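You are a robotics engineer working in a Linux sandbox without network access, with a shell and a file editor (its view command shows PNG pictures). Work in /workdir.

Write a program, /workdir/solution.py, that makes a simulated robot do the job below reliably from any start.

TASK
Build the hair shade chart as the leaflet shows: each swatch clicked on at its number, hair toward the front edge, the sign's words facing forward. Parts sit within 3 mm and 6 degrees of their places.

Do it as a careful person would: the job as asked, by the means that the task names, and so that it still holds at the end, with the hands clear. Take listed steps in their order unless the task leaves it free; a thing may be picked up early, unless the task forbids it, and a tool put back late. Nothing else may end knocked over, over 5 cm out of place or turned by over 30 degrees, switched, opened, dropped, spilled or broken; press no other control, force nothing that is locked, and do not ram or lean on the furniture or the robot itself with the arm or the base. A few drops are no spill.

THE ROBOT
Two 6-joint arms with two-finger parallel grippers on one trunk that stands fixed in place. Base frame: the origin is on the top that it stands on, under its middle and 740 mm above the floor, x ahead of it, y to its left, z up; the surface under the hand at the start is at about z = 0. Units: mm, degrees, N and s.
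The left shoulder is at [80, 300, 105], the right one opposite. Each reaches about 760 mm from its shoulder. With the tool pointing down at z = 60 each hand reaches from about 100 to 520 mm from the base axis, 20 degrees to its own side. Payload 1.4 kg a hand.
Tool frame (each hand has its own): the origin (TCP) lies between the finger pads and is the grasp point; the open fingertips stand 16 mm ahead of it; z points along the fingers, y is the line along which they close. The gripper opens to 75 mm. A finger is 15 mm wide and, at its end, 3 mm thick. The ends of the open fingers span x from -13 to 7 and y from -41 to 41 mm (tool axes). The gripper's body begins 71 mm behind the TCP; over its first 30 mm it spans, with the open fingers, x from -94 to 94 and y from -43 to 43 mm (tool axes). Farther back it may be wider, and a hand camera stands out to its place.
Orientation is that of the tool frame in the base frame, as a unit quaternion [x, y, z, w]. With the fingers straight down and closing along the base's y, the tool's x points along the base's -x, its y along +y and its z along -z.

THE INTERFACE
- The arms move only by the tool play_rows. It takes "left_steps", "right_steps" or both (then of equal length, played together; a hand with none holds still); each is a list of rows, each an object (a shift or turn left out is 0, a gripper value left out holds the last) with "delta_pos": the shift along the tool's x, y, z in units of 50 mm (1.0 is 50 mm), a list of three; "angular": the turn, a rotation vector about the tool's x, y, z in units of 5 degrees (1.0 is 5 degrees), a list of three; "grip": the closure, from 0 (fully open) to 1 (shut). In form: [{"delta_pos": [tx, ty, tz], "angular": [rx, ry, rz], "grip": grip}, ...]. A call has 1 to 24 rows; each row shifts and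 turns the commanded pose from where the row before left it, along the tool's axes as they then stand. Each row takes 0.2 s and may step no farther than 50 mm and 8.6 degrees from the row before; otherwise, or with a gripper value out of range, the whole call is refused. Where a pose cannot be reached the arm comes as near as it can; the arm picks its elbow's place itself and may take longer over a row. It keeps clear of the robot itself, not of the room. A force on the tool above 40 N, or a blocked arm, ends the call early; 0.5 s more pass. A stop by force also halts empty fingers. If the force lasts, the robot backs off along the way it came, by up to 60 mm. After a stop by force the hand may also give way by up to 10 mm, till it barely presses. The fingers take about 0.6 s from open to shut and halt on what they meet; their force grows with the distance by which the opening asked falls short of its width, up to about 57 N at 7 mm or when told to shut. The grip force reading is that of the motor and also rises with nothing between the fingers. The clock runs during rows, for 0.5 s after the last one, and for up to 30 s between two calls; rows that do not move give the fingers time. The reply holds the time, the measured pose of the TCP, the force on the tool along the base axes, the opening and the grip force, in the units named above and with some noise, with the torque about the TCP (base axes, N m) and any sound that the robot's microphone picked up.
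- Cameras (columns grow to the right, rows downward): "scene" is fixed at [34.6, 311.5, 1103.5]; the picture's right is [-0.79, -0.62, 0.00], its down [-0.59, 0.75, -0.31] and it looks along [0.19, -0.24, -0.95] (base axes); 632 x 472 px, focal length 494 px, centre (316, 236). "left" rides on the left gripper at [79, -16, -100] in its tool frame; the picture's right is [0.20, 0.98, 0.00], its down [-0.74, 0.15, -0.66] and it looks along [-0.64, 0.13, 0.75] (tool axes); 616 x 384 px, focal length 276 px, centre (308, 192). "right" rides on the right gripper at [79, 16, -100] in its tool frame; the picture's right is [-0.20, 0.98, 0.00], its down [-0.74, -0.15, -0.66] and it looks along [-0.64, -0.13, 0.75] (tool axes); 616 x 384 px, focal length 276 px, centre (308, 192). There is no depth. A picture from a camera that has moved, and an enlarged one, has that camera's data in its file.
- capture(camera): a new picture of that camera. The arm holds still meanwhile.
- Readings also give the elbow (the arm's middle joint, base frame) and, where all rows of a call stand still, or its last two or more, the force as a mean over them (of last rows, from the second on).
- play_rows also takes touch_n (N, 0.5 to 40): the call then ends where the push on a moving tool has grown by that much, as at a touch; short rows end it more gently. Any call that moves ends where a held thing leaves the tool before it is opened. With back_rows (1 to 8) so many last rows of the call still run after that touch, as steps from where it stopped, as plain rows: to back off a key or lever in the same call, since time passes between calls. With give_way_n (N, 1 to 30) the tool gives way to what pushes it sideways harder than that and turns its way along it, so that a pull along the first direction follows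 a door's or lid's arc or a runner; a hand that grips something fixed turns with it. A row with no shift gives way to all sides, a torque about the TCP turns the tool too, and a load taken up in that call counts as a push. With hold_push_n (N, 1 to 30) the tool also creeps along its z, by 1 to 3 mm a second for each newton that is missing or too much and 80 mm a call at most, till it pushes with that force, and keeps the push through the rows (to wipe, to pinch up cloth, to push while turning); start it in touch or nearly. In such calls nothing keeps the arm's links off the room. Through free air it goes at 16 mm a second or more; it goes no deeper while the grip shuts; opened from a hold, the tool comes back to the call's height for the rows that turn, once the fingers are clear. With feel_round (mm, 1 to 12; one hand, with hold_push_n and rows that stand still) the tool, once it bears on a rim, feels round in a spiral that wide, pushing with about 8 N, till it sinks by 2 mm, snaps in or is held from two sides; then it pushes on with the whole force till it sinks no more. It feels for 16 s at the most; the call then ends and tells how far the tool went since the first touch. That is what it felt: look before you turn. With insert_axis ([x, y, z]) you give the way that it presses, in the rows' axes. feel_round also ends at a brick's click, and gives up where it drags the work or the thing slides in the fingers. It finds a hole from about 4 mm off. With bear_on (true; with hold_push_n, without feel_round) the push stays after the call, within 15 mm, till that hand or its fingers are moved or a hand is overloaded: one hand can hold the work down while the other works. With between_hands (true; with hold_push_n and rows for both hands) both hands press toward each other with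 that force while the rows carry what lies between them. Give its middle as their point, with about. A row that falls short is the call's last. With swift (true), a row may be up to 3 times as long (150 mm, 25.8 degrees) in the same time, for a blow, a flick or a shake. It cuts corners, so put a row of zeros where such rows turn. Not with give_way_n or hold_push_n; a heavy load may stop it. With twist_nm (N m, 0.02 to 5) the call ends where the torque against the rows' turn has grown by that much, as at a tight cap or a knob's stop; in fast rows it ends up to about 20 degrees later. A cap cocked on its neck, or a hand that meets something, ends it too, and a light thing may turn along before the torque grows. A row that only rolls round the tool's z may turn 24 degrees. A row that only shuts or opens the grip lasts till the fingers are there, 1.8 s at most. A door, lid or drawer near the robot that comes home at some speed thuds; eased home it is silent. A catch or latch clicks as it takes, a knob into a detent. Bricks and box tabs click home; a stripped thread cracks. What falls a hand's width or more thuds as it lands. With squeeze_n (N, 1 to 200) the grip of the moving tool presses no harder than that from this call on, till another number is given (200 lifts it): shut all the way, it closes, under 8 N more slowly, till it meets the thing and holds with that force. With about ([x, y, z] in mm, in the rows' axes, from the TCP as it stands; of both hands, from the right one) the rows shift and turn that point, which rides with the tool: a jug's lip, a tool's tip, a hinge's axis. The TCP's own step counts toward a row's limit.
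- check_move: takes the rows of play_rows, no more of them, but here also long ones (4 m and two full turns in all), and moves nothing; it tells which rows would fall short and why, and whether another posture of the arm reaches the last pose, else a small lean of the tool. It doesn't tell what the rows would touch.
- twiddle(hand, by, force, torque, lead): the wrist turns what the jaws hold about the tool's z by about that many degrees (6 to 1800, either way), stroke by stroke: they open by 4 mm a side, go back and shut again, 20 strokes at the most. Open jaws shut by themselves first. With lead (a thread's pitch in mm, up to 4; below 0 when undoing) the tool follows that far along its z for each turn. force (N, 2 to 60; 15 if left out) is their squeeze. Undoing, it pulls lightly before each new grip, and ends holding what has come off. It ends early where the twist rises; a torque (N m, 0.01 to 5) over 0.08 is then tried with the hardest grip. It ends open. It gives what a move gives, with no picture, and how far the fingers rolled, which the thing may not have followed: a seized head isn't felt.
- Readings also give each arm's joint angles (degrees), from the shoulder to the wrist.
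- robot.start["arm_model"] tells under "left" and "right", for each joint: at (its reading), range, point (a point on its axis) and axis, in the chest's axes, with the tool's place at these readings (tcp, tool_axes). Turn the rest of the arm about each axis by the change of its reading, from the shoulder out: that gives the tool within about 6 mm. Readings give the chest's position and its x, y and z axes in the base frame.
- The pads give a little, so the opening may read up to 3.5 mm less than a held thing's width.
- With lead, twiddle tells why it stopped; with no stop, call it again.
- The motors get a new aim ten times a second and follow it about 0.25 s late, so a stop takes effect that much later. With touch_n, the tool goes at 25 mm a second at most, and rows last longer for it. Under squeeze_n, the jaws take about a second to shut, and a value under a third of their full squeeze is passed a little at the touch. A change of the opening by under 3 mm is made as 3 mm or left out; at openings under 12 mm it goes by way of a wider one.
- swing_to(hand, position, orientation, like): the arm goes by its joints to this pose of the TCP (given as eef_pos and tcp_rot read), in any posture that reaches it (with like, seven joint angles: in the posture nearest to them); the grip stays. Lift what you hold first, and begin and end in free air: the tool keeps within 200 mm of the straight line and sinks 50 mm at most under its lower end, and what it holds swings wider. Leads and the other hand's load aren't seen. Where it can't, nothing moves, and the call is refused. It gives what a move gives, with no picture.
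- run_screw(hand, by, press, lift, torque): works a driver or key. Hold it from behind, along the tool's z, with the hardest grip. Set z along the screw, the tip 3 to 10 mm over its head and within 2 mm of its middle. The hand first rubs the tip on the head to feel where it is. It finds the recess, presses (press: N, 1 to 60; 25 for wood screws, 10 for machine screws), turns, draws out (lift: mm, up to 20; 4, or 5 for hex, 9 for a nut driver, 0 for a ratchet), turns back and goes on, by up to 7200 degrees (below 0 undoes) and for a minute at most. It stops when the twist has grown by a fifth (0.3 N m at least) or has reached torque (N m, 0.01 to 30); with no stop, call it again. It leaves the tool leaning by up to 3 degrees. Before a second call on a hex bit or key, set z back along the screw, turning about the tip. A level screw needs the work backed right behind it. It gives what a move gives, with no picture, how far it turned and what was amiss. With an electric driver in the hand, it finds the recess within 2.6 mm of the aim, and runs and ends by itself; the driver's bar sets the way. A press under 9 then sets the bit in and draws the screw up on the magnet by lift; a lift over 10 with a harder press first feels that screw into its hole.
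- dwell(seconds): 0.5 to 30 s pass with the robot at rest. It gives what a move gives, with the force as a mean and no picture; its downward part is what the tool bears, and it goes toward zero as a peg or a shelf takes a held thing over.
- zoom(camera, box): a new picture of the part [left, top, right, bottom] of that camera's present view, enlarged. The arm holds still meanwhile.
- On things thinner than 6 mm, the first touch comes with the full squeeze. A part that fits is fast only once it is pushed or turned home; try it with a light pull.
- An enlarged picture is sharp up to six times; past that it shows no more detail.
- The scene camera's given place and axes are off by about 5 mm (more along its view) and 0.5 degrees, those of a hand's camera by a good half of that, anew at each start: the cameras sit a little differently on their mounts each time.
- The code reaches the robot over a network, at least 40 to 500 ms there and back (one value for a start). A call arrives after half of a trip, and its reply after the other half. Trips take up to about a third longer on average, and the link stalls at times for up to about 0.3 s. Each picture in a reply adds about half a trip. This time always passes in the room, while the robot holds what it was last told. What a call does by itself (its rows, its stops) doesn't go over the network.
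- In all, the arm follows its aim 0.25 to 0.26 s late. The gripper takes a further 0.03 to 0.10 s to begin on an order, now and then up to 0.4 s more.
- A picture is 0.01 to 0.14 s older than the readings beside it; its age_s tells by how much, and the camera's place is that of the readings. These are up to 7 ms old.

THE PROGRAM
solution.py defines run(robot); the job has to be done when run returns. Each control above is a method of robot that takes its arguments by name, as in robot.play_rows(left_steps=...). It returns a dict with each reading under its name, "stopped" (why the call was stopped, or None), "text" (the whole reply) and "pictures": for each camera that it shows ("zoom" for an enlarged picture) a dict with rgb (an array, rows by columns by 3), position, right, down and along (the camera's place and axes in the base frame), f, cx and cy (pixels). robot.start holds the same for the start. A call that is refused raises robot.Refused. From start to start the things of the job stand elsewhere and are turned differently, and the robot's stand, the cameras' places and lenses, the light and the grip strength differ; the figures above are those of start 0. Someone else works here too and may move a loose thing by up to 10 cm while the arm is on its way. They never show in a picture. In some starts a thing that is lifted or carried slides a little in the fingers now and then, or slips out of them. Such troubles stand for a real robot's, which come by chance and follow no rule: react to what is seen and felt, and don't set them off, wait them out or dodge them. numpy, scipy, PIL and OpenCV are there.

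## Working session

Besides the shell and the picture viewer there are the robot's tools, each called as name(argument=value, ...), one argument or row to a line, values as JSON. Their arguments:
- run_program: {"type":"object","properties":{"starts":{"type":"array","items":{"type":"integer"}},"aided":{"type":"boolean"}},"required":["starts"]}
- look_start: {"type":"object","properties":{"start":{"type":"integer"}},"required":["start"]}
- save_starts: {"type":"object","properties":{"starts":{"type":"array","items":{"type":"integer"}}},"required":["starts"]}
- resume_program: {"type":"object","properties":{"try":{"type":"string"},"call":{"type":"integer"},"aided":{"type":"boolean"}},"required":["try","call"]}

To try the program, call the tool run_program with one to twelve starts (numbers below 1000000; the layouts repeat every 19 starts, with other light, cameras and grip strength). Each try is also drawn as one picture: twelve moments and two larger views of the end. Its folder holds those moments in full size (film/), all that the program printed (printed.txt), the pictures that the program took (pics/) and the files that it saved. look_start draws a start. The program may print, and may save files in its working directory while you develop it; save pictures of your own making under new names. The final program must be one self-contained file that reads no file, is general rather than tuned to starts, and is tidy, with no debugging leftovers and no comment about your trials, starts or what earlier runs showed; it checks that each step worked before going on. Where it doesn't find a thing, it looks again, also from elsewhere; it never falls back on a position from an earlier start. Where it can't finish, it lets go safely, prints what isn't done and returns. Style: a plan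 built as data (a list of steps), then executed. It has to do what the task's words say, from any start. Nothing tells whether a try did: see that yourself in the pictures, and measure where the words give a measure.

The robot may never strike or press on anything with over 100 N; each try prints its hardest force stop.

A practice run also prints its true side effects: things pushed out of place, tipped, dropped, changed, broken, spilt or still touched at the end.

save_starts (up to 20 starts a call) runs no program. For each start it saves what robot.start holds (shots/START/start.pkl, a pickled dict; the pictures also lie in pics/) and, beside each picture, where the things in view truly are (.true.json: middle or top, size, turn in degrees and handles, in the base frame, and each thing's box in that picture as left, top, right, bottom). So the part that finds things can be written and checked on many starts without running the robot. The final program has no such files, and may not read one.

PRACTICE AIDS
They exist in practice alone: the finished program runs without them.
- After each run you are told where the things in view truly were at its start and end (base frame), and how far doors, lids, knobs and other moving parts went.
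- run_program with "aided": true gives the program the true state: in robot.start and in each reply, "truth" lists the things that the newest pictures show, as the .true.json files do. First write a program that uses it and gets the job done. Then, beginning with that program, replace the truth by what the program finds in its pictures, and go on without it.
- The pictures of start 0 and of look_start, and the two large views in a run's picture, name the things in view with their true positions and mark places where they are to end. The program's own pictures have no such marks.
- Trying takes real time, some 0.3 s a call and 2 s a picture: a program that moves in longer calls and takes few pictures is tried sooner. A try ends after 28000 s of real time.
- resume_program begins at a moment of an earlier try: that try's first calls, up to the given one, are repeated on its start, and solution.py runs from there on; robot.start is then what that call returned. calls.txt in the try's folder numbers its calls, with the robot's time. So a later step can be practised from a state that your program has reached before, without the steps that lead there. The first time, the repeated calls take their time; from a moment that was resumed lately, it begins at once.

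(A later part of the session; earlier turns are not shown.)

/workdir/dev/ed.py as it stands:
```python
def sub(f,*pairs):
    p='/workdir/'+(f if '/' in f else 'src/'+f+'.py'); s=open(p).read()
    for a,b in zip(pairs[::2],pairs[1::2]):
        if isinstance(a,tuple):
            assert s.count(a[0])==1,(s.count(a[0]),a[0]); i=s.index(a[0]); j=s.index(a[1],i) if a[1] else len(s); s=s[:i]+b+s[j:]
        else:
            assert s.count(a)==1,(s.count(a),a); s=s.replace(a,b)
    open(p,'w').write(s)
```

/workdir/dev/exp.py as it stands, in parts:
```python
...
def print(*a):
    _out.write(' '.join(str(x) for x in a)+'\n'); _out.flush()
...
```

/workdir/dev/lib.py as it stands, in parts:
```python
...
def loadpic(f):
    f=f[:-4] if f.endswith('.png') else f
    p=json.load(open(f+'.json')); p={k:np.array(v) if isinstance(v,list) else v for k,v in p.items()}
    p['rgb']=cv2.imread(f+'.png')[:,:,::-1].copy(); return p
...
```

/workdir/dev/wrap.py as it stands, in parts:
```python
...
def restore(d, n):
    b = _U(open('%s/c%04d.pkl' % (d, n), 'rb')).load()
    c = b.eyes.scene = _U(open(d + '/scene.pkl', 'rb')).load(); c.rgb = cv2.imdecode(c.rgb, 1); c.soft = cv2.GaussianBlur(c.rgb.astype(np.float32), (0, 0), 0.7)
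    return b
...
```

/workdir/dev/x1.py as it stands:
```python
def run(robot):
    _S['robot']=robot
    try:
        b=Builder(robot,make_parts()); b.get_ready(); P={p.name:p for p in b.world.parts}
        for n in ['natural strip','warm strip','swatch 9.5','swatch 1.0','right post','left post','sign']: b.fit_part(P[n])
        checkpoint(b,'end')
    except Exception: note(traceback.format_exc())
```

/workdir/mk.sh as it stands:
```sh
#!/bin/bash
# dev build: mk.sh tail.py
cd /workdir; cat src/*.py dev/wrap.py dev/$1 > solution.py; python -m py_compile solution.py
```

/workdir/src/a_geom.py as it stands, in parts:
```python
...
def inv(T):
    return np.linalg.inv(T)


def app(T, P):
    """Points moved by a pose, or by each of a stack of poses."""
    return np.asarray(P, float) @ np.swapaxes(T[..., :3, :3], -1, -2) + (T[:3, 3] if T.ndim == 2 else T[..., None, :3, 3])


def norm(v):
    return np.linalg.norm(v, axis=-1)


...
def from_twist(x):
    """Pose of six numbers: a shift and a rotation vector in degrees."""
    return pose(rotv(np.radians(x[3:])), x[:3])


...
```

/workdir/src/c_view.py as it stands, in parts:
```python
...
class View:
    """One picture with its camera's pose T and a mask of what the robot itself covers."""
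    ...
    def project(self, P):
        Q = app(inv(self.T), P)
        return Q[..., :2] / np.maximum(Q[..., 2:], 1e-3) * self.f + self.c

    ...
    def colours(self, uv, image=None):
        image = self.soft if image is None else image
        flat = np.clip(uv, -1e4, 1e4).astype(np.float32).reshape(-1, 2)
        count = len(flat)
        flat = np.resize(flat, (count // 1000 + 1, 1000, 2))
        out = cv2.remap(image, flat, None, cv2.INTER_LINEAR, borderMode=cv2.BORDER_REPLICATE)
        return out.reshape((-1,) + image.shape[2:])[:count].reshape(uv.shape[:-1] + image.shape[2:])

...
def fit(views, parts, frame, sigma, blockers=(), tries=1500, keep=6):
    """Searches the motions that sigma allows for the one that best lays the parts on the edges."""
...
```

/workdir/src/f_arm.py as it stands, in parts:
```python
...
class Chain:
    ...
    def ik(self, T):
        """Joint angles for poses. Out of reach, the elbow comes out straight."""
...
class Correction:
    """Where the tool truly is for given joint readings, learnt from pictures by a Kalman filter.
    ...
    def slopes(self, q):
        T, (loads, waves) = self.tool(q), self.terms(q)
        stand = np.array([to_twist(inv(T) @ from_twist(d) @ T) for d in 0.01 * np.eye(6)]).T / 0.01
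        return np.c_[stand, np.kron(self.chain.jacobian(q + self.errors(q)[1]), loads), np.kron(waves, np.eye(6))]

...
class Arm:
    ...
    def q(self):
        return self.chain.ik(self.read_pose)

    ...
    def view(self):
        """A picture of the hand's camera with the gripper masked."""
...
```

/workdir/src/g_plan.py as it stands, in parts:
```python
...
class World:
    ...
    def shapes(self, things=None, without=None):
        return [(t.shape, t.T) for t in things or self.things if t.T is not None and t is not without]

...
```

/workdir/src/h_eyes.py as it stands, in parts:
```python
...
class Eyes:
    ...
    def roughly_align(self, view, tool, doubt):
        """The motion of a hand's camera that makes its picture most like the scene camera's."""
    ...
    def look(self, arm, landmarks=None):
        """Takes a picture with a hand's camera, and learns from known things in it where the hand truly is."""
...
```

run_program(
  starts=[3,4],
)

```text
start 3: the program ran to its end; ended at 317 s after 117 calls; force stops 0; side effects: sc sign is still touched; picture: runs/007_start3/film.png
truly, at the start (base frame, mm): chart base middle [341.0, 93.0, 15.0], turned -91.0 degrees; sign post middle [378.0, -404.0, 35.0], turned 65.0 degrees; sign post middle [431.0, -414.0, 35.0], turned 96.0 degrees; chart sign middle [470.0, -240.0, 37.0], turned -90.0 degrees; fashion shade strip middle [335.0, 380.0, 16.0], turned -90.0 degrees; natural shade strip middle [227.0, 380.0, 16.0], turned -90.0 degrees; warm shade strip middle [517.0, 445.0, 15.0], turned 120.0 degrees; hair swatch middle [299.0, -291.0, 14.0], turned -90.0 degrees; hair swatch middle [385.0, -238.0, 14.0], turned -90.0 degrees; hair swatch middle [213.0, -185.0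, 14.0], turned -90.0 degrees; hair swatch middle [299.0, -132.0, 14.0], turned -90.0 degrees; hair swatch middle [385.0, -132.0, 14.0], turned -90.0 degrees; hair swatch middle [213.0, -291.0, 14.0], turned -90.0 degrees; hair swatch middle [299.0, -185.0, 14.0], turned -90.0 degrees; hair swatch middle [299.0, -238.0, 14.0], turned -90.0 degrees; hair swatch middle [213.0, -238.0, 14.0], turned -90.0 degrees
truly, at the end (base frame, mm): chart base middle [341.0, 93.0, 15.0], turned -91.0 degrees; sign post middle [367.0, -422.0, 9.0], turned -17.0 degrees; sign post middle [433.0, -455.0, 9.0], turned -85.0 degrees; chart sign middle [410.0, 120.0, 45.0], turned -88.0 degrees; fashion shade strip middle [335.0, 380.0, 16.0], turned -90.0 degrees; natural shade strip middle [227.0, 380.0, 16.0], turned -90.0 degrees; warm shade strip middle [517.0, 445.0, 15.0], turned 120.0 degrees; hair swatch middle [291.0, -289.0, 14.0], turned -91.0 degrees; hair swatch middle [378.0, -237.0, 14.0], turned -91.0 degrees; hair swatch middle [207.0, -182.0, 14.0], turned -91.0 degrees; hair swatch middle [293.0, -130.0, 14.0], turned -91.0 degrees; hair swatch middle [205.0, -288.0, 14.0], turned -91.0 degrees; hair swatch middle [293.0, -183.0, 14.0], turned -91.0 degrees; hair swatch middle [292.0, -236.0, 14.0], turned -91.0 degrees; hair swatch middle [206.0, -235.0, 14.0], turned -91.0 degrees; hair swatch middle [377.0, -290.0, 14.0], turned -91.0 degrees

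start 4: the program ran to its end; ended at 188 s after 60 calls; force stops 0; side effects: none; picture: runs/007_start4/film.png
truly, at the start (base frame, mm): chart base middle [345.0, 85.0, 15.0], turned -94.0 degrees; sign post middle [439.0, -223.0, 41.0], turned 103.0 degrees; sign post middle [331.0, -359.0, 41.0], turned 45.0 degrees; chart sign middle [470.0, -240.0, 37.0], turned -90.0 degrees; fashion shade strip middle [335.0, 380.0, 16.0], turned -90.0 degrees; natural shade strip middle [227.0, 380.0, 16.0], turned -90.0 degrees; warm shade strip middle [443.0, 380.0, 16.0], turned -90.0 degrees; hair swatch middle [299.0, -291.0, 14.0], turned -90.0 degrees; hair swatch middle [385.0, -238.0, 14.0], turned -90.0 degrees; hair swatch middle [213.0, -185.0, 14.0], turned -90.0 degrees; hair swatch middle [299.0, -132.0, 14.0], turned -90.0 degrees; hair swatch middle [385.0, -132.0, 14.0], turned -90.0 degrees; hair swatch middle [213.0, -291.0, 14.0], turned -90.0 degrees; hair swatch middle [303.0, -196.0, 14.0], turned 96.0 degrees; hair swatch middle [299.0, -238.0, 14.0], turned -90.0 degrees; hair swatch middle [213.0, -238.0, 14.0], turned -90.0 degrees
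truly, at the end (base frame, mm): chart base middle [345.0, 85.0, 15.0], turned -94.0 degrees; sign post middle [443.0, -223.0, 41.0], turned 104.0 degrees; sign post middle [336.0, -359.0, 41.0], turned 45.0 degrees; chart sign middle [476.0, -241.0, 37.0], turned -90.0 degrees; fashion shade strip middle [335.0, 380.0, 16.0], turned -90.0 degrees; natural shade strip middle [227.0, 380.0, 16.0], turned -90.0 degrees; warm shade strip middle [443.0, 380.0, 16.0], turned -90.0 degrees; hair swatch middle [303.0, -292.0, 14.0], turned -91.0 degrees; hair swatch middle [389.0, -238.0, 14.0], turned -90.0 degrees; hair swatch middle [216.0, -186.0, 14.0], turned -90.0 degrees; hair swatch middle [302.0, -133.0, 14.0], turned -90.0 degrees; hair swatch middle [388.0, -132.0, 14.0], turned -90.0 degrees; hair swatch middle [217.0, -292.0, 14.0], turned -90.0 degrees; hair swatch middle [307.0, -196.0, 14.0], turned 96.0 degrees; hair swatch middle [302.0, -237.0, 14.0], turned -90.0 degrees; hair swatch middle [217.0, -239.0, 14.0], turned -90.0 degrees
```

```bash
cd /workdir/runs; grep -v "find " 007_start3/out.txt | cut -c1-190 | head -90; ls 007_start3
```

```text
14 46   rough [ 4.49 -0.33 -0.6 -1.1 2.08 -2.51] 0.9070962
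14 46   look left [-1.52 -0.9 1.04 -0.23 0.54 -0.2 ] sigma [3. 3. 3. 0.8 0.8 0.8] 0.75 1237
16 50   look left [-7.16 -0.82 3.06 -0.61 0.93 -0.59] sigma [5.3 4.82 2.71 0.66 0.66 0.57] 0.74 1716
18 55   look left [ 0.71 12.78 7.51 1.34 1.66 -0.87] sigma [3.64 3.68 2.85 0.74 0.73 0.62] 0.77 1197
22 66   rough [ 8.4 -5.12 -4.1 -0.43 2.53 5.38] 0.8746182
22 66   look right [ 0.63 -3.85 -1.12 -0.98 1.8 0.28] sigma [3. 3. 3. 0.8 0.8 0.8] 0.68 1428
24 71   look right [ -5.09 -14.36 -2.89 -0.8 3.97 0.67] sigma [5.29 4.82 2.68 0.66 0.67 0.57] 0.7 1972
26 76   look right [12.33 -3.58 3.93 -3.47 1.25 1.5 ] sigma [3.61 3.68 2.81 0.75 0.73 0.61] 0.3 1285
26 76   look right [ 32.98 -14.74 3.17 -6.16 0.03 0.25] sigma [9.03 9.19 7.02 1.87 1.82 1.54] 0.59 1165
27 82 == CHECKPOINT natural strip real 156 cpu 34
27 82  move left 0.18 True [399.86 91.64 16. ] -1 grip [ 0. 0. -1.] [32.1 0. 12.5]
29 84   look left [12.23 8.34 -4.05 -0.78 0.74 -1.04] sigma [3.69 3.83 2.4 0.69 0.71 0.6 ] 0.78 598
29 84   lying natural strip [-1.13 -4.82 -0.71 -1.22 -0.2 2.01] [0.27 0.3 0. ]
29 84 SETBACK it has moved
31 90 == CHECKPOINT natural strip real 171 cpu 36
31 90 == CHECKPOINT warm strip real 171 cpu 36
31 90  move left 0.08 True [315.87 92.94 16. ] -1 grip [ 0. -0.13 -0.99] [32.1 0. 12.5]
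33 92   look left [-0.08 -0.53 -0.5 -0.22 -0.68 0.48] sigma [3.89 3.22 3.34 0.76 0.71 0.65] 0.3 411
33 92   look left [-12.05 17.45 10.05 -3.9 -1.23 -1.66] sigma [9.73 8.06 8.36 1.9 1.77 1.62] 0.74 473
33 92   lying warm strip [1.17 1.19 0.09 0.01 0.17 0.9 ] [0.26 0.05 0. ]
33 92 SETBACK it has moved
35 98 == CHECKPOINT warm strip real 185 cpu 39
35 98 == CHECKPOINT swatch 9.5 real 185 cpu 39
35 98  move right 0.16 True [327.65 14.75 20.2 ] -1 grip [-0.13 0. -0.99] [-1. 0. 9.5]
38 104   look right [ 2.64 -6.78 -3.94 0.12 0.27 0.96] sigma [2.18 2. 1.77 0.47 0.49 0.45] 0.23 1190
38 104   look right [ 4.92 -13.56 -6.85 0.23 3.41 1.57] sigma [5.45 5.01 4.41 1.17 1.22 1.13] 0.45 1230
38 104   lying swatch 9.5 [-4.78 -5.68 -0.11 -0.33 0.02 -0.35] [ 0.01 0.26 -0.29]
38 104 SETBACK it has moved
40 109 == CHECKPOINT swatch 9.5 real 205 cpu 41
40 109 == CHECKPOINT swatch 1.0 real 205 cpu 41
40 109  move right 1.12 False [242. -76. 0.] 0 grip [ 0. 0. -1.] [-1. 0. 9.5]
42 112   look right [ 1.25 -1.25 1.58 0.44 0.65 0.92] sigma [1.64 1.57 1.36 0.36 0.38 0.35] 0.24 736
42 112   look right [ -5.93 -14.79 -4.82 1.08 2.04 -2.12] sigma [4.11 3.91 3.41 0.91 0.95 0.88] 0.37 732
42 112   lying swatch 1.0 [-1.93 4.44 -0.12 -0.25 0. 1.21] [ 0.02 0.3 -0.06]
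42 112 SETBACK it has moved
44 118 == CHECKPOINT swatch 1.0 real 220 cpu 44
44 118 == CHECKPOINT right post real 220 cpu 44
44 118  move right 0.78 True [462.09 -9.34 16. ] 179 grip [-0.26 0. -0.97] [ 0. 0. 54.]
46 120   look right [ 9.46 -8.28 -0.88 -1.45 -0.05 -0.15] sigma [2.83 2.8 2.31 0.54 0.56 0.51] 0.37 611
46 120   look right [ 7.8 -11.06 -6.83 -4.57 2.16 1.1 ] sigma [7.08 7. 5.77 1.36 1.39 1.27] 0.55 578
46 120   lying right post [0.36 1.63 0.03 0.42 0.03 0.05] [ 0.21 0.15 -0.02]
46 120 SETBACK it has moved
48 125 == CHECKPOINT right post real 233 cpu 46
48 125  move right 3.33 False [ 320.08 -269.53 14.9 ] -10 grip [ 0. -1. -0.] [ 0. 0. 40.]
50 136   look right [ 3.39 -2.05 -1.19 -0.35 0.38 0.28] sigma [1.74 1.77 1.68 0.43 0.44 0.4 ] 0.13 485
50 136   look right [ 5. -6.87 -1.68 -2.7 2.02 -0.9 ] sigma [4.34 4.42 4.21 1.06 1.11 1. ] 0.18 462
50 136   lying right post [ 1.79 0.21 0.15 -0.03 -0.07 -3.76] [ 0.21 0.21 -0.02]
50 136 SETBACK it has moved
52 141 == CHECKPOINT right post real 269 cpu 57
52 141  move right 0.56 True [462.09 -9.34 16. ] 179 grip [ 0. -0.5 -0.87] [ 0. 0. 54.]
54 144   look right [-1.47 -3.33 -0.4 -0.85 -0.2 0.07] sigma [3.31 3.27 2.61 0.79 0.72 0.68] 0.24 2117
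54 144   look right [-17.46 -8.45 -16.68 -3.67 2.41 -0.65] sigma [8.27 8.16 6.54 1.98 1.8 1.69] 0.32 2066
54 144   lying right post [ 6.59 -0.41 0.67 0.45 1.95 0.06] [0.19 0.19 0.33]
54 144 SETBACK it has moved
56 149 == CHECKPOINT right post real 286 cpu 59
56 149  move right 3.22 False [ 415.5 -405.69 9. ] -120 grip [1. 0. 0.] [ 0. 0. 54.]
58 161   look right [ 3.71 2.42 0.39 0.06 0.15 -0.4 ] sigma [2.14 2.21 1.59 0.49 0.48 0.42] 0.12 592
58 161   look right [ 9.5 0.8 -4.63 -3.57 -0.61 -0.74] sigma [5.35 5.51 3.98 1.22 1.21 1.04] 0.2 544
58 161   lying right post [-1.23 0.86 0.01 -0.01 -0.01 1.46] [0.13 0.11 0. ]
58 161 SETBACK it has moved
60 166 == CHECKPOINT right post real 320 cpu 70
60 166  move right 3.19 False [ 472.81 -449.5 9. ] -140 grip [1. 0. 0.] [ 0. 0. 54.]
62 176   look right [ 0.55 -1.31 -0.31 0.52 -0.21 -0.15] sigma [2.23 2.37 1.89 0.49 0.53 0.46] 0.15 408
62 176   look right [ -5.91 -17.32 2.46 -0.68 -0.16 2. ] sigma [5.58 5.92 4.74 1.23 1.32 1.14] 0.22 460
62 176   lying right post [ 1.18 2.24 -0.06 -0.19 -0.04 -0.63] [ 0.27 0.15 -0.02]
62 176 SETBACK it has moved
64 181 == CHECKPOINT left post real 355 cpu 79
64 181  move right 1.17 False [230. -76. 0.] -100 grip [ 0. 0. -1.] [ 0. 0. 54.]
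66 192   look right [-0.16 -4.5 -3.12 -0.26 -0.47 0. ] sigma [3.19 3.31 2.28 0.68 0.72 0.57] 0.34 575
66 192   look right [-3.39 -0.48 -7.18 6.72 0.2 1.15] sigma [7.97 8.28 5.69 1.7 1.8 1.42] 0.57 426
66 192   lying left post [-7.08 4.19 0.22 -0.94 -0.92 0.6 ] [0.54 0.19 0.33]
66 192 SETBACK it has moved
68 198 == CHECKPOINT left post real 390 cpu 88
68 198  move right 3.15 False [ 320.08 -257.53 14.9 ] 170 grip [0. 0.99 0.13] [ 0. 0. 40.]
70 208   look right [ 1.12 2.3 -0.16 -0.09 -0.15 -0.08] sigma [2.03 2. 1.9 0.48 0.56 0.43] 0.2 468
70 208   look right [-14.25 -0.69 -11.41 2.08 0.41 -0.28] sigma [5.07 5.01 4.76 1.2 1.4 1.08] 0.43 437
70 208   lying left post [ 3.24 0.7 -0.32 0.47 0.91 0.9 ] [ 0.28 0.18 -0.02]
70 208 SETBACK it has moved
72 213 == CHECKPOINT left post real 424 cpu 98
72 213  move right 1.79 False [134. 68. 0.] -100 grip [ 0. -0.79 -0.61] [ 0. 0. 54.]
74 225   look right [-6.91 10.54 -0.64 -1.98 -1.15 -1.17] sigma [3.28 3.19 2.29 0.68 0.68 0.67] 0.29 571
74 225   look right [-11.42 1. -8.53 -5.24 1.18 -0.82] sigma [8.2 7.97 5.72 1.71 1.69 1.66] 0.36 579
74 225   lying left post [ 0.46 0.72 0.11 0.02 -0.02 -0.81] [ 0.15 0.01 -0.02]
74 225 SETBACK it has moved
76 230 == CHECKPOINT left post real 460 cpu 108
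76 230 == CHECKPOINT sign real 460 cpu 108
76 230  move right 1.07 True [463.65 90.64 32. ] -1 grip [ 0. 0.71 -0.71] [ 0. 0. 50.]
78 234   look right [-1.13 2.14 -0. -0.41 2.15 0.48] sigma [3.57 3.21 3.09 0.77 0.7 0.79] 0.23 1846
78 234   look right [-15.77 9.4 -2.56 2.86 1.9 -0.95] sigma [8.92 8.02 7.71 1.93 1.74 1.98] 0.24 1995
78 234   lying sign [ 1.78 -0.2 0.01 0.1 0.1 -5.57] [0.35 0.7 0. ]
c0027.pkl
c0031.pkl
c0035.pkl
c0040.pkl
c0044.pkl
c0048.pkl
c0052.pkl
c0056.pkl
c0060.pkl
c0064.pkl
c0068.pkl
c0072.pkl
c0076.pkl
c0083.pkl
c0117.pkl
calls.txt
film
film.png
log.pkl
out.txt
pics
printed.txt
s0011_survey.jpg
s0014_cal.jpg
s0016_cal.jpg
s0018_cal.jpg
s0022_cal.jpg
s0024_cal.jpg
s0026_cal.jpg
s0029_lying.jpg
s0033_lying.jpg
s0038_lying.jpg
s0042_lying.jpg
s0046_lying.jpg
s0050_lying.jpg
s0054_lying.jpg
s0058_lying.jpg
s0062_lying.jpg
s0066_lying.jpg
s0070_lying.jpg
s0074_lying.jpg
s0078_lying.jpg
s0081_at.jpg
s0085_held.jpg
s0089_held.jpg
s0093_held.jpg
s0097_held.jpg
s0103_held.jpg
s0105_held.jpg
s0107_held.jpg
s0109_held.jpg
s0111_held.jpg
s0113_held.jpg
s0117_lying.jpg
scene.pkl
solution.py
```

View /workdir/runs/007_start3/film.png

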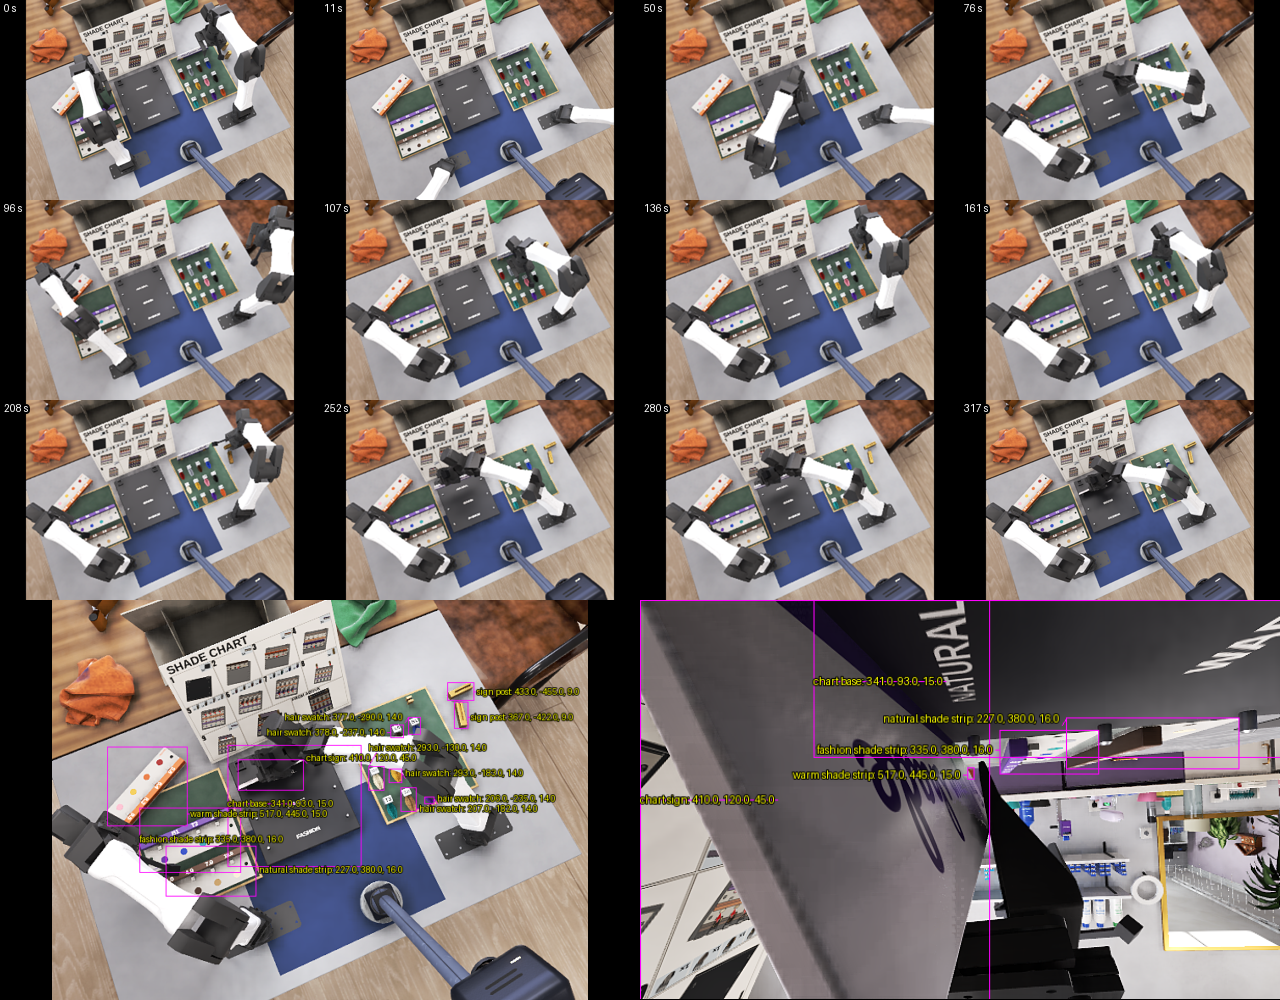

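```bash
cd /workdir/dev; cat >> lib.py <<'E'
def calls(d):
    f=open(d+'/log.pkl','rb'); out=[]
    while True:
        try: out.append(pickle.load(f))
        except EOFError: return out
def pictures(d):
    fs=sorted([f for f in glob.glob(d+'/pics/*.png') if not os.path.basename(f).startswith('000_')],key=lambda f:int(os.path.basename(f).split('_')[0]))
    out=[];last=None
    for n,name,kw,e in calls(d):
        if 'left_eef_pos' in e: last=e
        if name in('capture','zoom') and len(out)<len(fs): out.append((n,kw['camera'],last,fs[len(out)]))
    return out
def rundir(r,s): return '/workdir/runs/%03d_start%d'%(r,s)
E
cat > a.py <<'E'
from lib import *
note=lambda *a:0
for s in(3,4):
    d=rundir(7,s); b=restore(d,sorted(int(f[-8:-4]) for f in glob.glob(d+'/c0*.pkl'))[0])
    for n,cam,e,f in pictures(d):
        if cam=='scene' or n>56: continue
        arm=b.arms[cam=='right']; b.link.state=e; pic=loadpic(f); b.link.picture=lambda c:pic
        arm.correction=Correction(arm.chain); v=b.eyes.look(arm)
        r=fit([v],b.world.shapes(),arm.tool,[1,1,1,.3,.3,.3],tries=0)
        print(n,cam,arm.q.round(),'dq',arm.chain.ik(arm.tool)-arm.q,round(r.score,2),(inv(arm.read_pose)@View(pic).T)[:3,3])
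E
python a.py
```

```text
  rough [ 4.49 -0.33 -0.6  -1.1   2.08 -2.51] 0.9071472
  look left [-1.52 -0.9   1.04 -0.23  0.54 -0.2 ] sigma [3.  3.  3.  0.8 0.8 0.8] 0.75 1237
14 left [  5.  -0. 100.  68.  90.   0.] dq [ 0.53  1.84 -1.64  2.47  1.35  3.27] 0.75 [ 78.45 -17.03 -99.47]
  rough [ 4.   12.28 -4.09  0.08  1.98 -0.33] 0.7325539
  look left [-0.8   8.42 -3.31  1.82  1.23  1.79] sigma [3.  3.  3.  0.8 0.8 0.8] 0.74 1715
16 left [ 45.   5. 100.  62.  90.  30.] dq [-4.67 -0.96  0.27  2.83 -4.16 -6.08] 0.31 [ 78.82 -16.84 -99.15]
  rough [16.03 -0.36  0.76  2.02 -0.87  0.03] 0.77258027
  look left [10.13  3.6   0.23  1.34 -2.33  1.62] sigma [3.  3.  3.  0.8 0.8 0.8] 0.77 1197
18 left [ 50.  24.  76.  70. 100. -50.] dq [-5.15 -3.14  3.49 -0.25 -5.51 -6.64] 0.29 [ 78.69 -16.85 -99.09]
  rough [ 8.31 -5.74 -3.85 -0.48  2.53  5.39] 0.8749697
  look right [ 0.5  -4.45 -0.86 -1.03  1.79  0.29] sigma [3.  3.  3.  0.8 0.8 0.8] 0.68 1428
22 right [  5.   0. 101.  67.  90.   0.] dq [-3.88  1.87 -2.43  4.88 -2.34  1.78] 0.35 [ 78.56  15.32 -99.8 ]
  rough [ 3.76 -3.9  -2.28  0.87  3.26  5.55] 0.8088194
  look right [-3.19 -1.5  -0.31 -0.76  2.93  0.62] sigma [3.  3.  3.  0.8 0.8 0.8] 0.69 1972
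24 right [ 45.   5. 100.  62.  90.  30.] dq [-3.25  3.59 -4.02  5.79 -3.8   2.83] 0.31 [ 78.58  15.51 -99.99]
  rough [ 1.82  6.17 -4.44 -0.97  5.18  3.49] 0.8830664
  look right [-4.99 -2.73 -2.16 -1.18  3.22 -1.19] sigma [3.  3.  3.  0.8 0.8 0.8] 0.56 1193
26 right [ 50.  24.  76.  70. 100. -50.] dq [  2.21   8.6  -12.95  12.39   4.73   6.17] 0.31 [  78.51   15.48 -100.1 ]
  rough [ 2.09  1.39  1.97 -2.43 -0.02 -1.86] 0.85835505
  look left [ 0.12 -1.52  1.66 -1.01 -0.45  0.32] sigma [3.  3.  3.  0.8 0.8 0.8] 0.78 597
29 left [-34.  -5. 125.  58.  90.  53.] dq [ 1.87  2.15 -1.19  1.63  2.4   3.45] 0.77 [ 78.51 -17.09 -99.07]
  rough [-3.46  3.6  -2.57  0.09  0.43 -2.76] 0.8613924
  look left [-1.49  1.26 -2.08  1.29  0.64 -0.77] sigma [3.  3.  3.  0.8 0.8 0.8] 0.77 549
33 left [-18.  44.  55.  79.  98.  98.] dq [-0.7  -4.51  6.74 -3.87 -0.83  2.63] 0.37 [ 78.41 -17.06 -99.51]
  rough [ 5.07 -1.04 -1.2   1.84  1.19  4.11] 0.7339394
  look right [-1.16  0.73  0.83  0.86  0.61 -0.94] sigma [3.  3.  3.  0.8 0.8 0.8] 0.7 1194
38 right [ 16.  13. 108.  59.  92.  10.] dq [ 0.77  1.23 -1.18  2.33  2.21  4.05] 0.36 [  78.42   15.61 -100.23]
  rough [10.41  0.44 -3.79  0.26  0.99  6.3 ] 0.7034078
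  look right [ 3.37 -0.18 -1.11 -0.51  0.15  1.49] sigma [3.  3.  3.  0.8 0.8 0.8] 0.7 926
42 right [  7.   5. 117.  52.  93.   1.] dq [-1.2  -2.4   1.8   1.62 -0.46  6.65] 0.29 [  78.2    15.61 -100.12]
  rough [ 9.58 -8.48  9.94 -1.1   3.15  5.06] 0.80842364
  look right [  0.59 -11.3   12.53  -0.76   1.46  -0.21] sigma [3.  3.  3.  0.8 0.8 0.8] 0.59 563
46 right [-14.  17.  93.  51.  88. -26.] dq [-3.62  6.97 -5.04  3.16 -0.79  1.19] 0.18 [  78.22   14.98 -100.23]
  rough [18.43 -1.03 -4.34 -1.03 -0.06  4.27] 0.7965884
  look right [10.19 -5.49 -0.35 -0.21 -1.56 -0.21] sigma [3.  3.  3.  0.8 0.8 0.8] 0.41 531
50 right [-10.  29.  88.  53.  97. -13.] dq [-2.84 -7.17  9.93 -4.39 -2.    1.13] 0.12 [ 78.48  15.46 -99.9 ]
  rough [  9.03  18.82 -16.43  -1.87   1.18   4.85] 0.62915874
  look right [  6.03   8.95 -15.01  -0.82   0.97  -0.48] sigma [3.  3.  3.  0.8 0.8 0.8] 0.61 1838
54 right [ -29.   12.  102.   65.   66. -106.] dq [-4.31 -2.32 -2.26  8.55  2.84 -1.14] 0.3 [  78.59   15.85 -100.48]
  rough [-9.42 -5.79 -4.95  0.64 -1.79  1.64] 0.9286947
  look left [-1.12  3.   -2.56  1.17  1.    0.37] sigma [3.  3.  3.  0.8 0.8 0.8] 0.68 1464
14 left [  5.  -0. 100.  68.  90.  -0.] dq [-0.18  1.37 -3.53  1.43 -1.85 -2.19] 0.67 [ 78.19 -16.98 -99.36]
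  rough [ -9.75 -20.26   1.04  -0.94  -0.79   0.7 ] 0.8196937
  look left [-2.81 -5.39  1.4  -1.21  1.61 -0.92] sigma [3.  3.  3.  0.8 0.8 0.8] 0.64 1933
16 left [ 45.   4. 100.  63.  90.  30.] dq [ 3.4   6.94 -8.8   3.72  2.11  3.59] 0.33 [ 78.67 -17.07 -99.01]
  rough [-10.95   7.06  -1.67  -2.31  -3.28   2.47] 0.82188183
  look left [ 4.95 -0.48 -1.02  0.01 -1.79  1.18] sigma [3.  3.  3.  0.8 0.8 0.8] 0.69 1375
18 left [ 50.  25.  75.  70. 100. -49.] dq [-0.66 -3.61  4.33 -5.79 -2.72 -5.07] 0.33 [ 78.77 -16.58 -99.26]
  rough [ -8.17 -18.29 -10.28  -0.18   1.34   1.47] 0.87853736
  look right [-3.61 -7.22 -6.97 -0.95  3.3   0.64] sigma [3.  3.  3.  0.8 0.8 0.8] 0.61 1133
22 right [  5.   0. 100.  68.  90.   0.] dq [ -5.69   6.85 -11.65   9.58  -2.01  -3.59] 0.26 [  78.37   15.65 -100.17]
  rough [-4.43 -9.87 -0.81 -0.69 -1.46  0.87] 0.84087837
  look right [-0.73 -4.52  2.72 -1.3   0.77  0.04] sigma [3.  3.  3.  0.8 0.8 0.8] 0.63 1964
24 right [ 45.   5. 100.  62.  90.  29.] dq [-3.7  -1.75  2.72 -2.44 -2.31 -2.67] 0.39 [  78.23   15.59 -100.04]
  rough [ 6.14 -6.04 -5.28  0.69  0.08  1.12] 0.89602804
  look right [ 1.01 -1.58 -4.11 -0.88  0.73  0.14] sigma [3.  3.  3.  0.8 0.8 0.8] 0.6 1618
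26 right [ 50.  25.  75.  70. 100. -50.] dq [-1.15  0.91 -3.81  3.38  0.28  0.23] 0.56 [  78.27   15.07 -100.2 ]
  rough [-6.08  8.57 -0.44 -2.79  0.84  2.11] 0.8439666
  look left [-0.31  0.69  1.2   0.65 -0.06  0.09] sigma [3.  3.  3.  0.8 0.8 0.8] 0.7 998
29 left [ -20.  -11.  130.   67.   78. -108.] dq [ 2.43 -1.15  0.74 -2.44 -0.01  0.78] 0.7 [ 78.57 -16.73 -99.25]
  rough [-7.47  8.2  -1.17 -3.33  0.39  1.54] 0.82022965
  look left [ 1.06  0.41  1.26  0.18  0.05 -0.44] sigma [3.  3.  3.  0.8 0.8 0.8] 0.64 939
33 left [-11.  31.  84.  66.  78. -98.] dq [ 1.05 -1.54  2.17 -4.1   0.04  0.65] 0.63 [ 78.13 -16.12 -99.08]
  rough [ -6.36 -10.08  -1.21   1.07  -1.     1.13] 0.7568314
  look right [-0.1  -0.54  1.65  0.04  1.43  0.12] sigma [3.  3.  3.  0.8 0.8 0.8] 0.57 962
38 right [ 16.  12. 112.  56.  90.  12.] dq [-1.79  1.46 -1.63  0.78  1.   -0.51] 0.37 [  78.33   15.64 -100.01]
  rough [-19.66  -8.44  13.67   5.46  -0.25  -2.11] 0.65855914
  look right [-1.8   3.37 -3.29 -0.38  1.39 -1.96] sigma [3.  3.  3.  0.8 0.8 0.8] 0.21 540
  look right [-13.53   0.1   14.29   5.45   1.49  -3.29] sigma [7.5 7.5 7.5 2.  2.  2. ] 0.5 582
42 right [  5.   5. 120.  52.  91.   2.] dq [ 4.37 11.28 -6.17 -2.97 11.16 -0.73] 0.13 [  78.26   15.64 -100.19]
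  rough [ -4.43 -13.13  -1.9   -1.39   1.57   1.24] 0.78681076
  look right [ 0.59 -2.9   1.05 -2.12  2.6   0.37] sigma [3.  3.  3.  0.8 0.8 0.8] 0.53 1018
46 right [17. 16. 97. 47. 92.  2.] dq [-4.23  4.34 -6.83  6.61 -4.9  -2.43] 0.23 [ 78.28  15.83 -99.9 ]
  rough [-14.01 -10.7   -2.08   0.45  -3.2    1.68] 0.8999753
  look right [-3.12 -6.18  1.96 -0.38 -0.18  0.62] sigma [3.  3.  3.  0.8 0.8 0.8] 0.44 588
50 right [ 7. 41. 60. 74. 87. 20.] dq [-2.51 -0.92  1.26 -3.42  0.89 -0.07] 0.26 [  78.17   15.49 -100.15]
  rough [  2.9  -10.35  -1.25   1.19   1.38   1.96] 0.7672664
  look right [-0.26 -0.53  1.05 -0.68  2.69  0.86] sigma [3.  3.  3.  0.8 0.8 0.8] 0.45 970
54 right [  1.   1. 115.  59.  93. -44.] dq [-0.53  4.02 -3.9   2.5   3.04  2.55] 0.22 [ 78.37  15.52 -99.77]
```

```bash
cd /workdir/dev; python - <<'E'
from ed import sub
sub('h_eyes','tool = found.move @ tool','tool = inv(found.move) @ tool',
('        twists = rng.multivariate_normal(np.zeros(6)','    def look('),'''        root = np.linalg.cholesky(doubt)

        def misses(x, known, seen):
            uv = view.project(app(tool @ inv(from_twist(root @ x)) @ inv(tool), P))
            seen = view.colours(uv, seen)
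            return np.r_[((seen - seen.mean(0)) / seen.std() - (known - known.mean(0)) / known.std()).ravel(), x]

        seeds = [np.zeros(6), *rng.normal(size=(300, 6))]
        for blur in (8, 4, 2):
            known, seen = (cv2.GaussianBlur(v.soft, (0, 0), blur * v.f / np.median(norm(P - v.T[:3, 3]))) for v in (self.scene, view))
            pair = self.scene.colours(self.scene.project(P), known), seen
            seeds = sorted(seeds, key=lambda x: np.abs(misses(x, *pair)).sum())[:blur // 2]
            seeds = [least_squares(misses, x + 10, args=pair, loss="cauchy", f_scale=0.4, diff_step=0.003, max_nfev=15).x - 10 for x in seeds]
        note("  rough", root @ seeds[0])  #D
        return tool @ from_twist(root @ seeds[0])

''','tool = self.roughly_align(view, tool, 1.5 * doubt) @ tool','tool = self.roughly_align(view, tool, doubt)',
"The motion of a hand's camera that makes its picture most like the scene camera's.","The tool's pose at which its camera's picture agrees best with the scene camera's.")
sub('h_eyes','least_squares(misses, x + 10, args=pair, loss="cauchy", f_scale=0.4, diff_step=0.003, max_nfev=15).x - 10 for x in seeds]','least_squares(misses, x, slopes, args=pair, loss="cauchy", f_scale=0.4, max_nfev=15).x for x in seeds]',
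'''        seeds = [np.zeros(6), *rng''','''        def slopes(x, *pair):
            return np.array([misses(x + d, *pair) - misses(x - d, *pair) for d in 0.03 * np.eye(6)]).T / 0.06

        seeds = [np.zeros(6), *rng''')
sub('a_geom','import linprog','import least_squares, linprog')
E
cat > a.py <<'E'
from lib import *
for s in(3,4):
    d=rundir(7,s); b=restore(d,sorted(int(f[-8:-4]) for f in glob.glob(d+'/c0*.pkl'))[0])
    for arm in b.arms: arm.correction=Correction(arm.chain)
    for n,cam,e,f in pictures(d):
        if cam=='scene' or n>56: continue
        arm=b.arms[cam=='right']; b.link.state=e; pic=loadpic(f); b.link.picture=lambda c:pic
        v=b.eyes.look(arm)
    for arm in b.arms: print(arm.correction.x[:6],arm.correction.x[6:36:5])
E
time python a.py
```

```text
  rough [ 5.82  0.62 -0.78 -0.88  1.58 -2.3 ]
  look left [-0.23  0.11  0.9   0.    0.05  0.01] sigma [3.  3.  3.  0.8 0.8 0.8] 0.75 1237
  look left [-3.27 -0.97  0.17  0.28  0.19 -0.19] sigma [5.29 4.83 2.75 0.66 0.66 0.58] 0.74 1716
  look left [ 0.39 -0.69 -1.9  -0.11  0.22 -0.33] sigma [3.63 3.68 2.83 0.74 0.72 0.62] 0.77 1197
  rough [ 8.14 -3.35 -3.97  0.08  2.1   5.42]
  look right [ 0.51 -2.08 -1.   -0.5   1.36  0.32] sigma [3.  3.  3.  0.8 0.8 0.8] 0.68 1429
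  look right [-7.39  0.4   0.4  -0.8   0.06  0.14] sigma [5.29 4.83 2.76 0.66 0.67 0.57] 0.7 1972
  look right [ 0.71  0.45 -1.1  -0.1  -0.45 -0.07] sigma [3.61 3.69 2.84 0.74 0.72 0.62] 0.59 1165
  look left [ 0.29  2.6  -1.16 -0.3  -0.15  0.05] sigma [3.59 3.71 2.4  0.69 0.71 0.6 ] 0.78 597
  look left [-0.    1.    2.29 -0.28 -0.59  0.17] sigma [3.92 3.23 3.36 0.76 0.7  0.65] 0.77 548
  look right [ 1.51 -0.68  0.65 -0.04  0.23 -0.02] sigma [2.21 2.   1.79 0.46 0.49 0.45] 0.7 1194
  look right [ 0.05 -1.71  0.03  0.03 -0.14  0.18] sigma [1.64 1.52 1.35 0.35 0.37 0.35] 0.7 927
  look right [ 1.6  -1.37  0.03  0.45  0.05  0.04] sigma [2.73 2.64 2.31 0.52 0.54 0.5 ] 0.55 578
  look right [ 0.51 -0.02 -0.18  0.14 -0.01 -0.09] sigma [1.7  1.76 1.65 0.42 0.44 0.4 ] 0.49 538
  look right [-1.26  1.01 -1.93 -0.13 -0.14  0.09] sigma [3.21 3.31 2.6  0.77 0.72 0.66] 0.61 1839
[ 1.38  0.52 -0.21  0.14 -0.23 -0.02] [-0.16  0.09  0.34  1.06  0.45  1.9 ]
[-1.4  -2.08 -0.58  0.03 -0.47 -0.  ] [ 0.07  0.29 -0.03  1.03  0.61  4.46]
  rough [-8.12 -7.27 -3.95  0.09 -2.4   1.51]
  look left [ 0.18  1.5  -1.65  0.61  0.4   0.26] sigma [3.  3.  3.  0.8 0.8 0.8] 0.68 1464
  look left [ 0.88  1.35 -1.67  0.63 -0.22 -0.44] sigma [5.22 4.83 2.87 0.65 0.66 0.57] 0.64 1934
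  look left [-0.96 -2.43 -2.42  0.04  0.28 -0.22] sigma [3.68 3.72 2.93 0.74 0.72 0.62] 0.69 1375
  rough [-6.09 -9.96 -6.39  1.11 -0.36  1.62]
  look right [-1.46  0.94 -3.21  0.25  1.67  0.77] sigma [3.  3.  3.  0.8 0.8 0.8] 0.61 1132
  look right [-3.78 -1.25 -0.21 -0.79  0.04 -0.02] sigma [5.2  4.8  2.82 0.66 0.67 0.58] 0.64 1964
  look right [ 0.9   0.78 -2.61  0.43  0.33  0.1 ] sigma [3.65 3.71 2.9  0.74 0.73 0.62] 0.6 1618
  look left [ 0.45  0.9  -1.21  1.04 -0.14 -0.17] sigma [3.63 3.8  2.65 0.87 0.8  0.67] 0.7 999
  look left [0.72 0.26 0.74 0.48 0.   0.07] sigma [3.23 3.05 3.   0.67 0.61 0.63] 0.63 939
  look right [ 0.95  0.31  1.1  -0.4   0.34 -0.12] sigma [2.28 2.04 1.81 0.46 0.49 0.46] 0.57 961
  look right [-1.03 -2.04  0.34  0.19 -0.21  0.06] sigma [1.74 1.62 1.4  0.38 0.39 0.37] 0.52 602
  look right [-0.72 -0.84  0.52  0.15  0.01  0.15] sigma [1.9  1.97 1.76 0.41 0.43 0.41] 0.57 1017
  look right [ 1.   -4.76  5.79  0.91  2.06  0.37] sigma [2.77 3.08 2.62 0.59 0.62 0.6 ] 0.46 578
  look right [ 1.09  0.04 -1.26 -0.28  0.42 -0.11] sigma [2.15 2.2  1.58 0.51 0.5  0.42] 0.45 970
[-3.14 -8.89 -0.34  0.18 -0.28  0.02] [-0.04 -0.04 -0.22 -2.24 -0.15 -1.36]
[ 0.37 -7.44 -0.51 -0.3  -0.4   0.02] [-0.24  0.03  0.21 -1.14  0.48  0.62]
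real	0m16.938s
user	0m21.156s
sys	0m0.397s
```

```bash
cd /workdir; ./mk.sh x1.py
```

```text
(no output)
```

run_program(
  starts=[3,4],
)

```text
start 3: the program ran to its end; ended at 679 s after 305 calls; force stops 1, the hardest at 43 N; side effects: none; picture: runs/008_start3/film.png
truly, at the start (base frame, mm): chart base middle [341.0, 93.0, 15.0], turned -91.0 degrees; sign post middle [378.0, -404.0, 35.0], turned 65.0 degrees; sign post middle [431.0, -414.0, 35.0], turned 96.0 degrees; chart sign middle [470.0, -240.0, 37.0], turned -90.0 degrees; fashion shade strip middle [335.0, 380.0, 16.0], turned -90.0 degrees; natural shade strip middle [227.0, 380.0, 16.0], turned -90.0 degrees; warm shade strip middle [517.0, 445.0, 15.0], turned 120.0 degrees; hair swatch middle [299.0, -291.0, 14.0], turned -90.0 degrees; hair swatch middle [385.0, -238.0, 14.0], turned -90.0 degrees; hair swatch middle [213.0, -185.0, 14.0], turned -90.0 degrees; hair swatch middle [299.0, -132.0, 14.0], turned -90.0 degrees; hair swatch middle [385.0, -132.0, 14.0], turned -90.0 degrees; hair swatch middle [213.0, -291.0, 14.0], turned -90.0 degrees; hair swatch middle [299.0, -185.0, 14.0], turned -90.0 degrees; hair swatch middle [299.0, -238.0, 14.0], turned -90.0 degrees; hair swatch middle [213.0, -238.0, 14.0], turned -90.0 degrees
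truly, at the end (base frame, mm): chart base middle [341.0, 93.0, 15.0], turned -91.0 degrees; sign post middle [483.0, -96.0, 13.0], turned 90.0 degrees; chart sign middle [468.0, 86.0, 61.0], turned -90.0 degrees; fashion shade strip middle [335.0, 380.0, 16.0], turned -90.0 degrees; natural shade strip middle [404.0, 92.0, 26.0], turned -91.0 degrees; warm shade strip middle [320.0, 93.0, 26.0], turned -91.0 degrees; hair swatch middle [398.0, 170.0, 29.0], turned -92.0 degrees; hair swatch middle [384.0, -238.0, 14.0], turned -90.0 degrees; hair swatch middle [212.0, -185.0, 14.0], turned -90.0 degrees; hair swatch middle [298.0, -132.0, 14.0], turned -90.0 degrees; hair swatch middle [384.0, -132.0, 14.0], turned -90.0 degrees; hair swatch middle [212.0, -291.0, 14.0], turned -90.0 degrees; hair swatch middle [298.0, -185.0, 14.0], turned -90.0 degrees; hair swatch middle [298.0, -238.0, 14.0], turned -90.0 degrees; hair swatch middle [212.0, -238.0, 14.0], turned -90.0 degrees; hair swatch middle [384.0, -291.0, 14.0], turned -90.0 degrees

start 4: the program ran to its end; ended at 588 s after 233 calls; force stops 2, the hardest at 44 N; side effects: sc sign is still touched; picture: runs/008_start4/film.png
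truly, at the start (base frame, mm): chart base middle [345.0, 85.0, 15.0], turned -94.0 degrees; sign post middle [439.0, -223.0, 41.0], turned 103.0 degrees; sign post middle [331.0, -359.0, 41.0], turned 45.0 degrees; chart sign middle [470.0, -240.0, 37.0], turned -90.0 degrees; fashion shade strip middle [335.0, 380.0, 16.0], turned -90.0 degrees; natural shade strip middle [227.0, 380.0, 16.0], turned -90.0 degrees; warm shade strip middle [443.0, 380.0, 16.0], turned -90.0 degrees; hair swatch middle [299.0, -291.0, 14.0], turned -90.0 degrees; hair swatch middle [385.0, -238.0, 14.0], turned -90.0 degrees; hair swatch middle [213.0, -185.0, 14.0], turned -90.0 degrees; hair swatch middle [299.0, -132.0, 14.0], turned -90.0 degrees; hair swatch middle [385.0, -132.0, 14.0], turned -90.0 degrees; hair swatch middle [213.0, -291.0, 14.0], turned -90.0 degrees; hair swatch middle [303.0, -196.0, 14.0], turned 96.0 degrees; hair swatch middle [299.0, -238.0, 14.0], turned -90.0 degrees; hair swatch middle [213.0, -238.0, 14.0], turned -90.0 degrees
truly, at the end (base frame, mm): chart base middle [348.0, 82.0, 15.0], turned -96.0 degrees; sign post middle [511.0, 13.0, 9.0], turned 158.0 degrees; sign post middle [490.0, 235.0, 14.0], turned -5.0 degrees; chart sign middle [467.0, 77.0, 53.0], turned -94.0 degrees; fashion shade strip middle [335.0, 380.0, 16.0], turned -90.0 degrees; natural shade strip middle [412.0, 76.0, 26.0], turned -96.0 degrees; warm shade strip middle [295.0, 83.0, 26.0], turned -79.0 degrees; hair swatch middle [385.0, -238.0, 14.0], turned -90.0 degrees; hair swatch middle [214.0, -185.0, 14.0], turned -90.0 degrees; hair swatch middle [300.0, -132.0, 14.0], turned -90.0 degrees; hair swatch middle [386.0, -132.0, 14.0], turned -90.0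 degrees; hair swatch middle [213.0, -291.0, 14.0], turned -90.0 degrees; hair swatch middle [304.0, -196.0, 14.0], turned 96.0 degrees; hair swatch middle [299.0, -238.0, 14.0], turned -90.0 degrees; hair swatch middle [214.0, -238.0, 14.0], turned -90.0 degrees; hair swatch middle [214.0, -132.0, 14.0], turned -90.0 degrees
```

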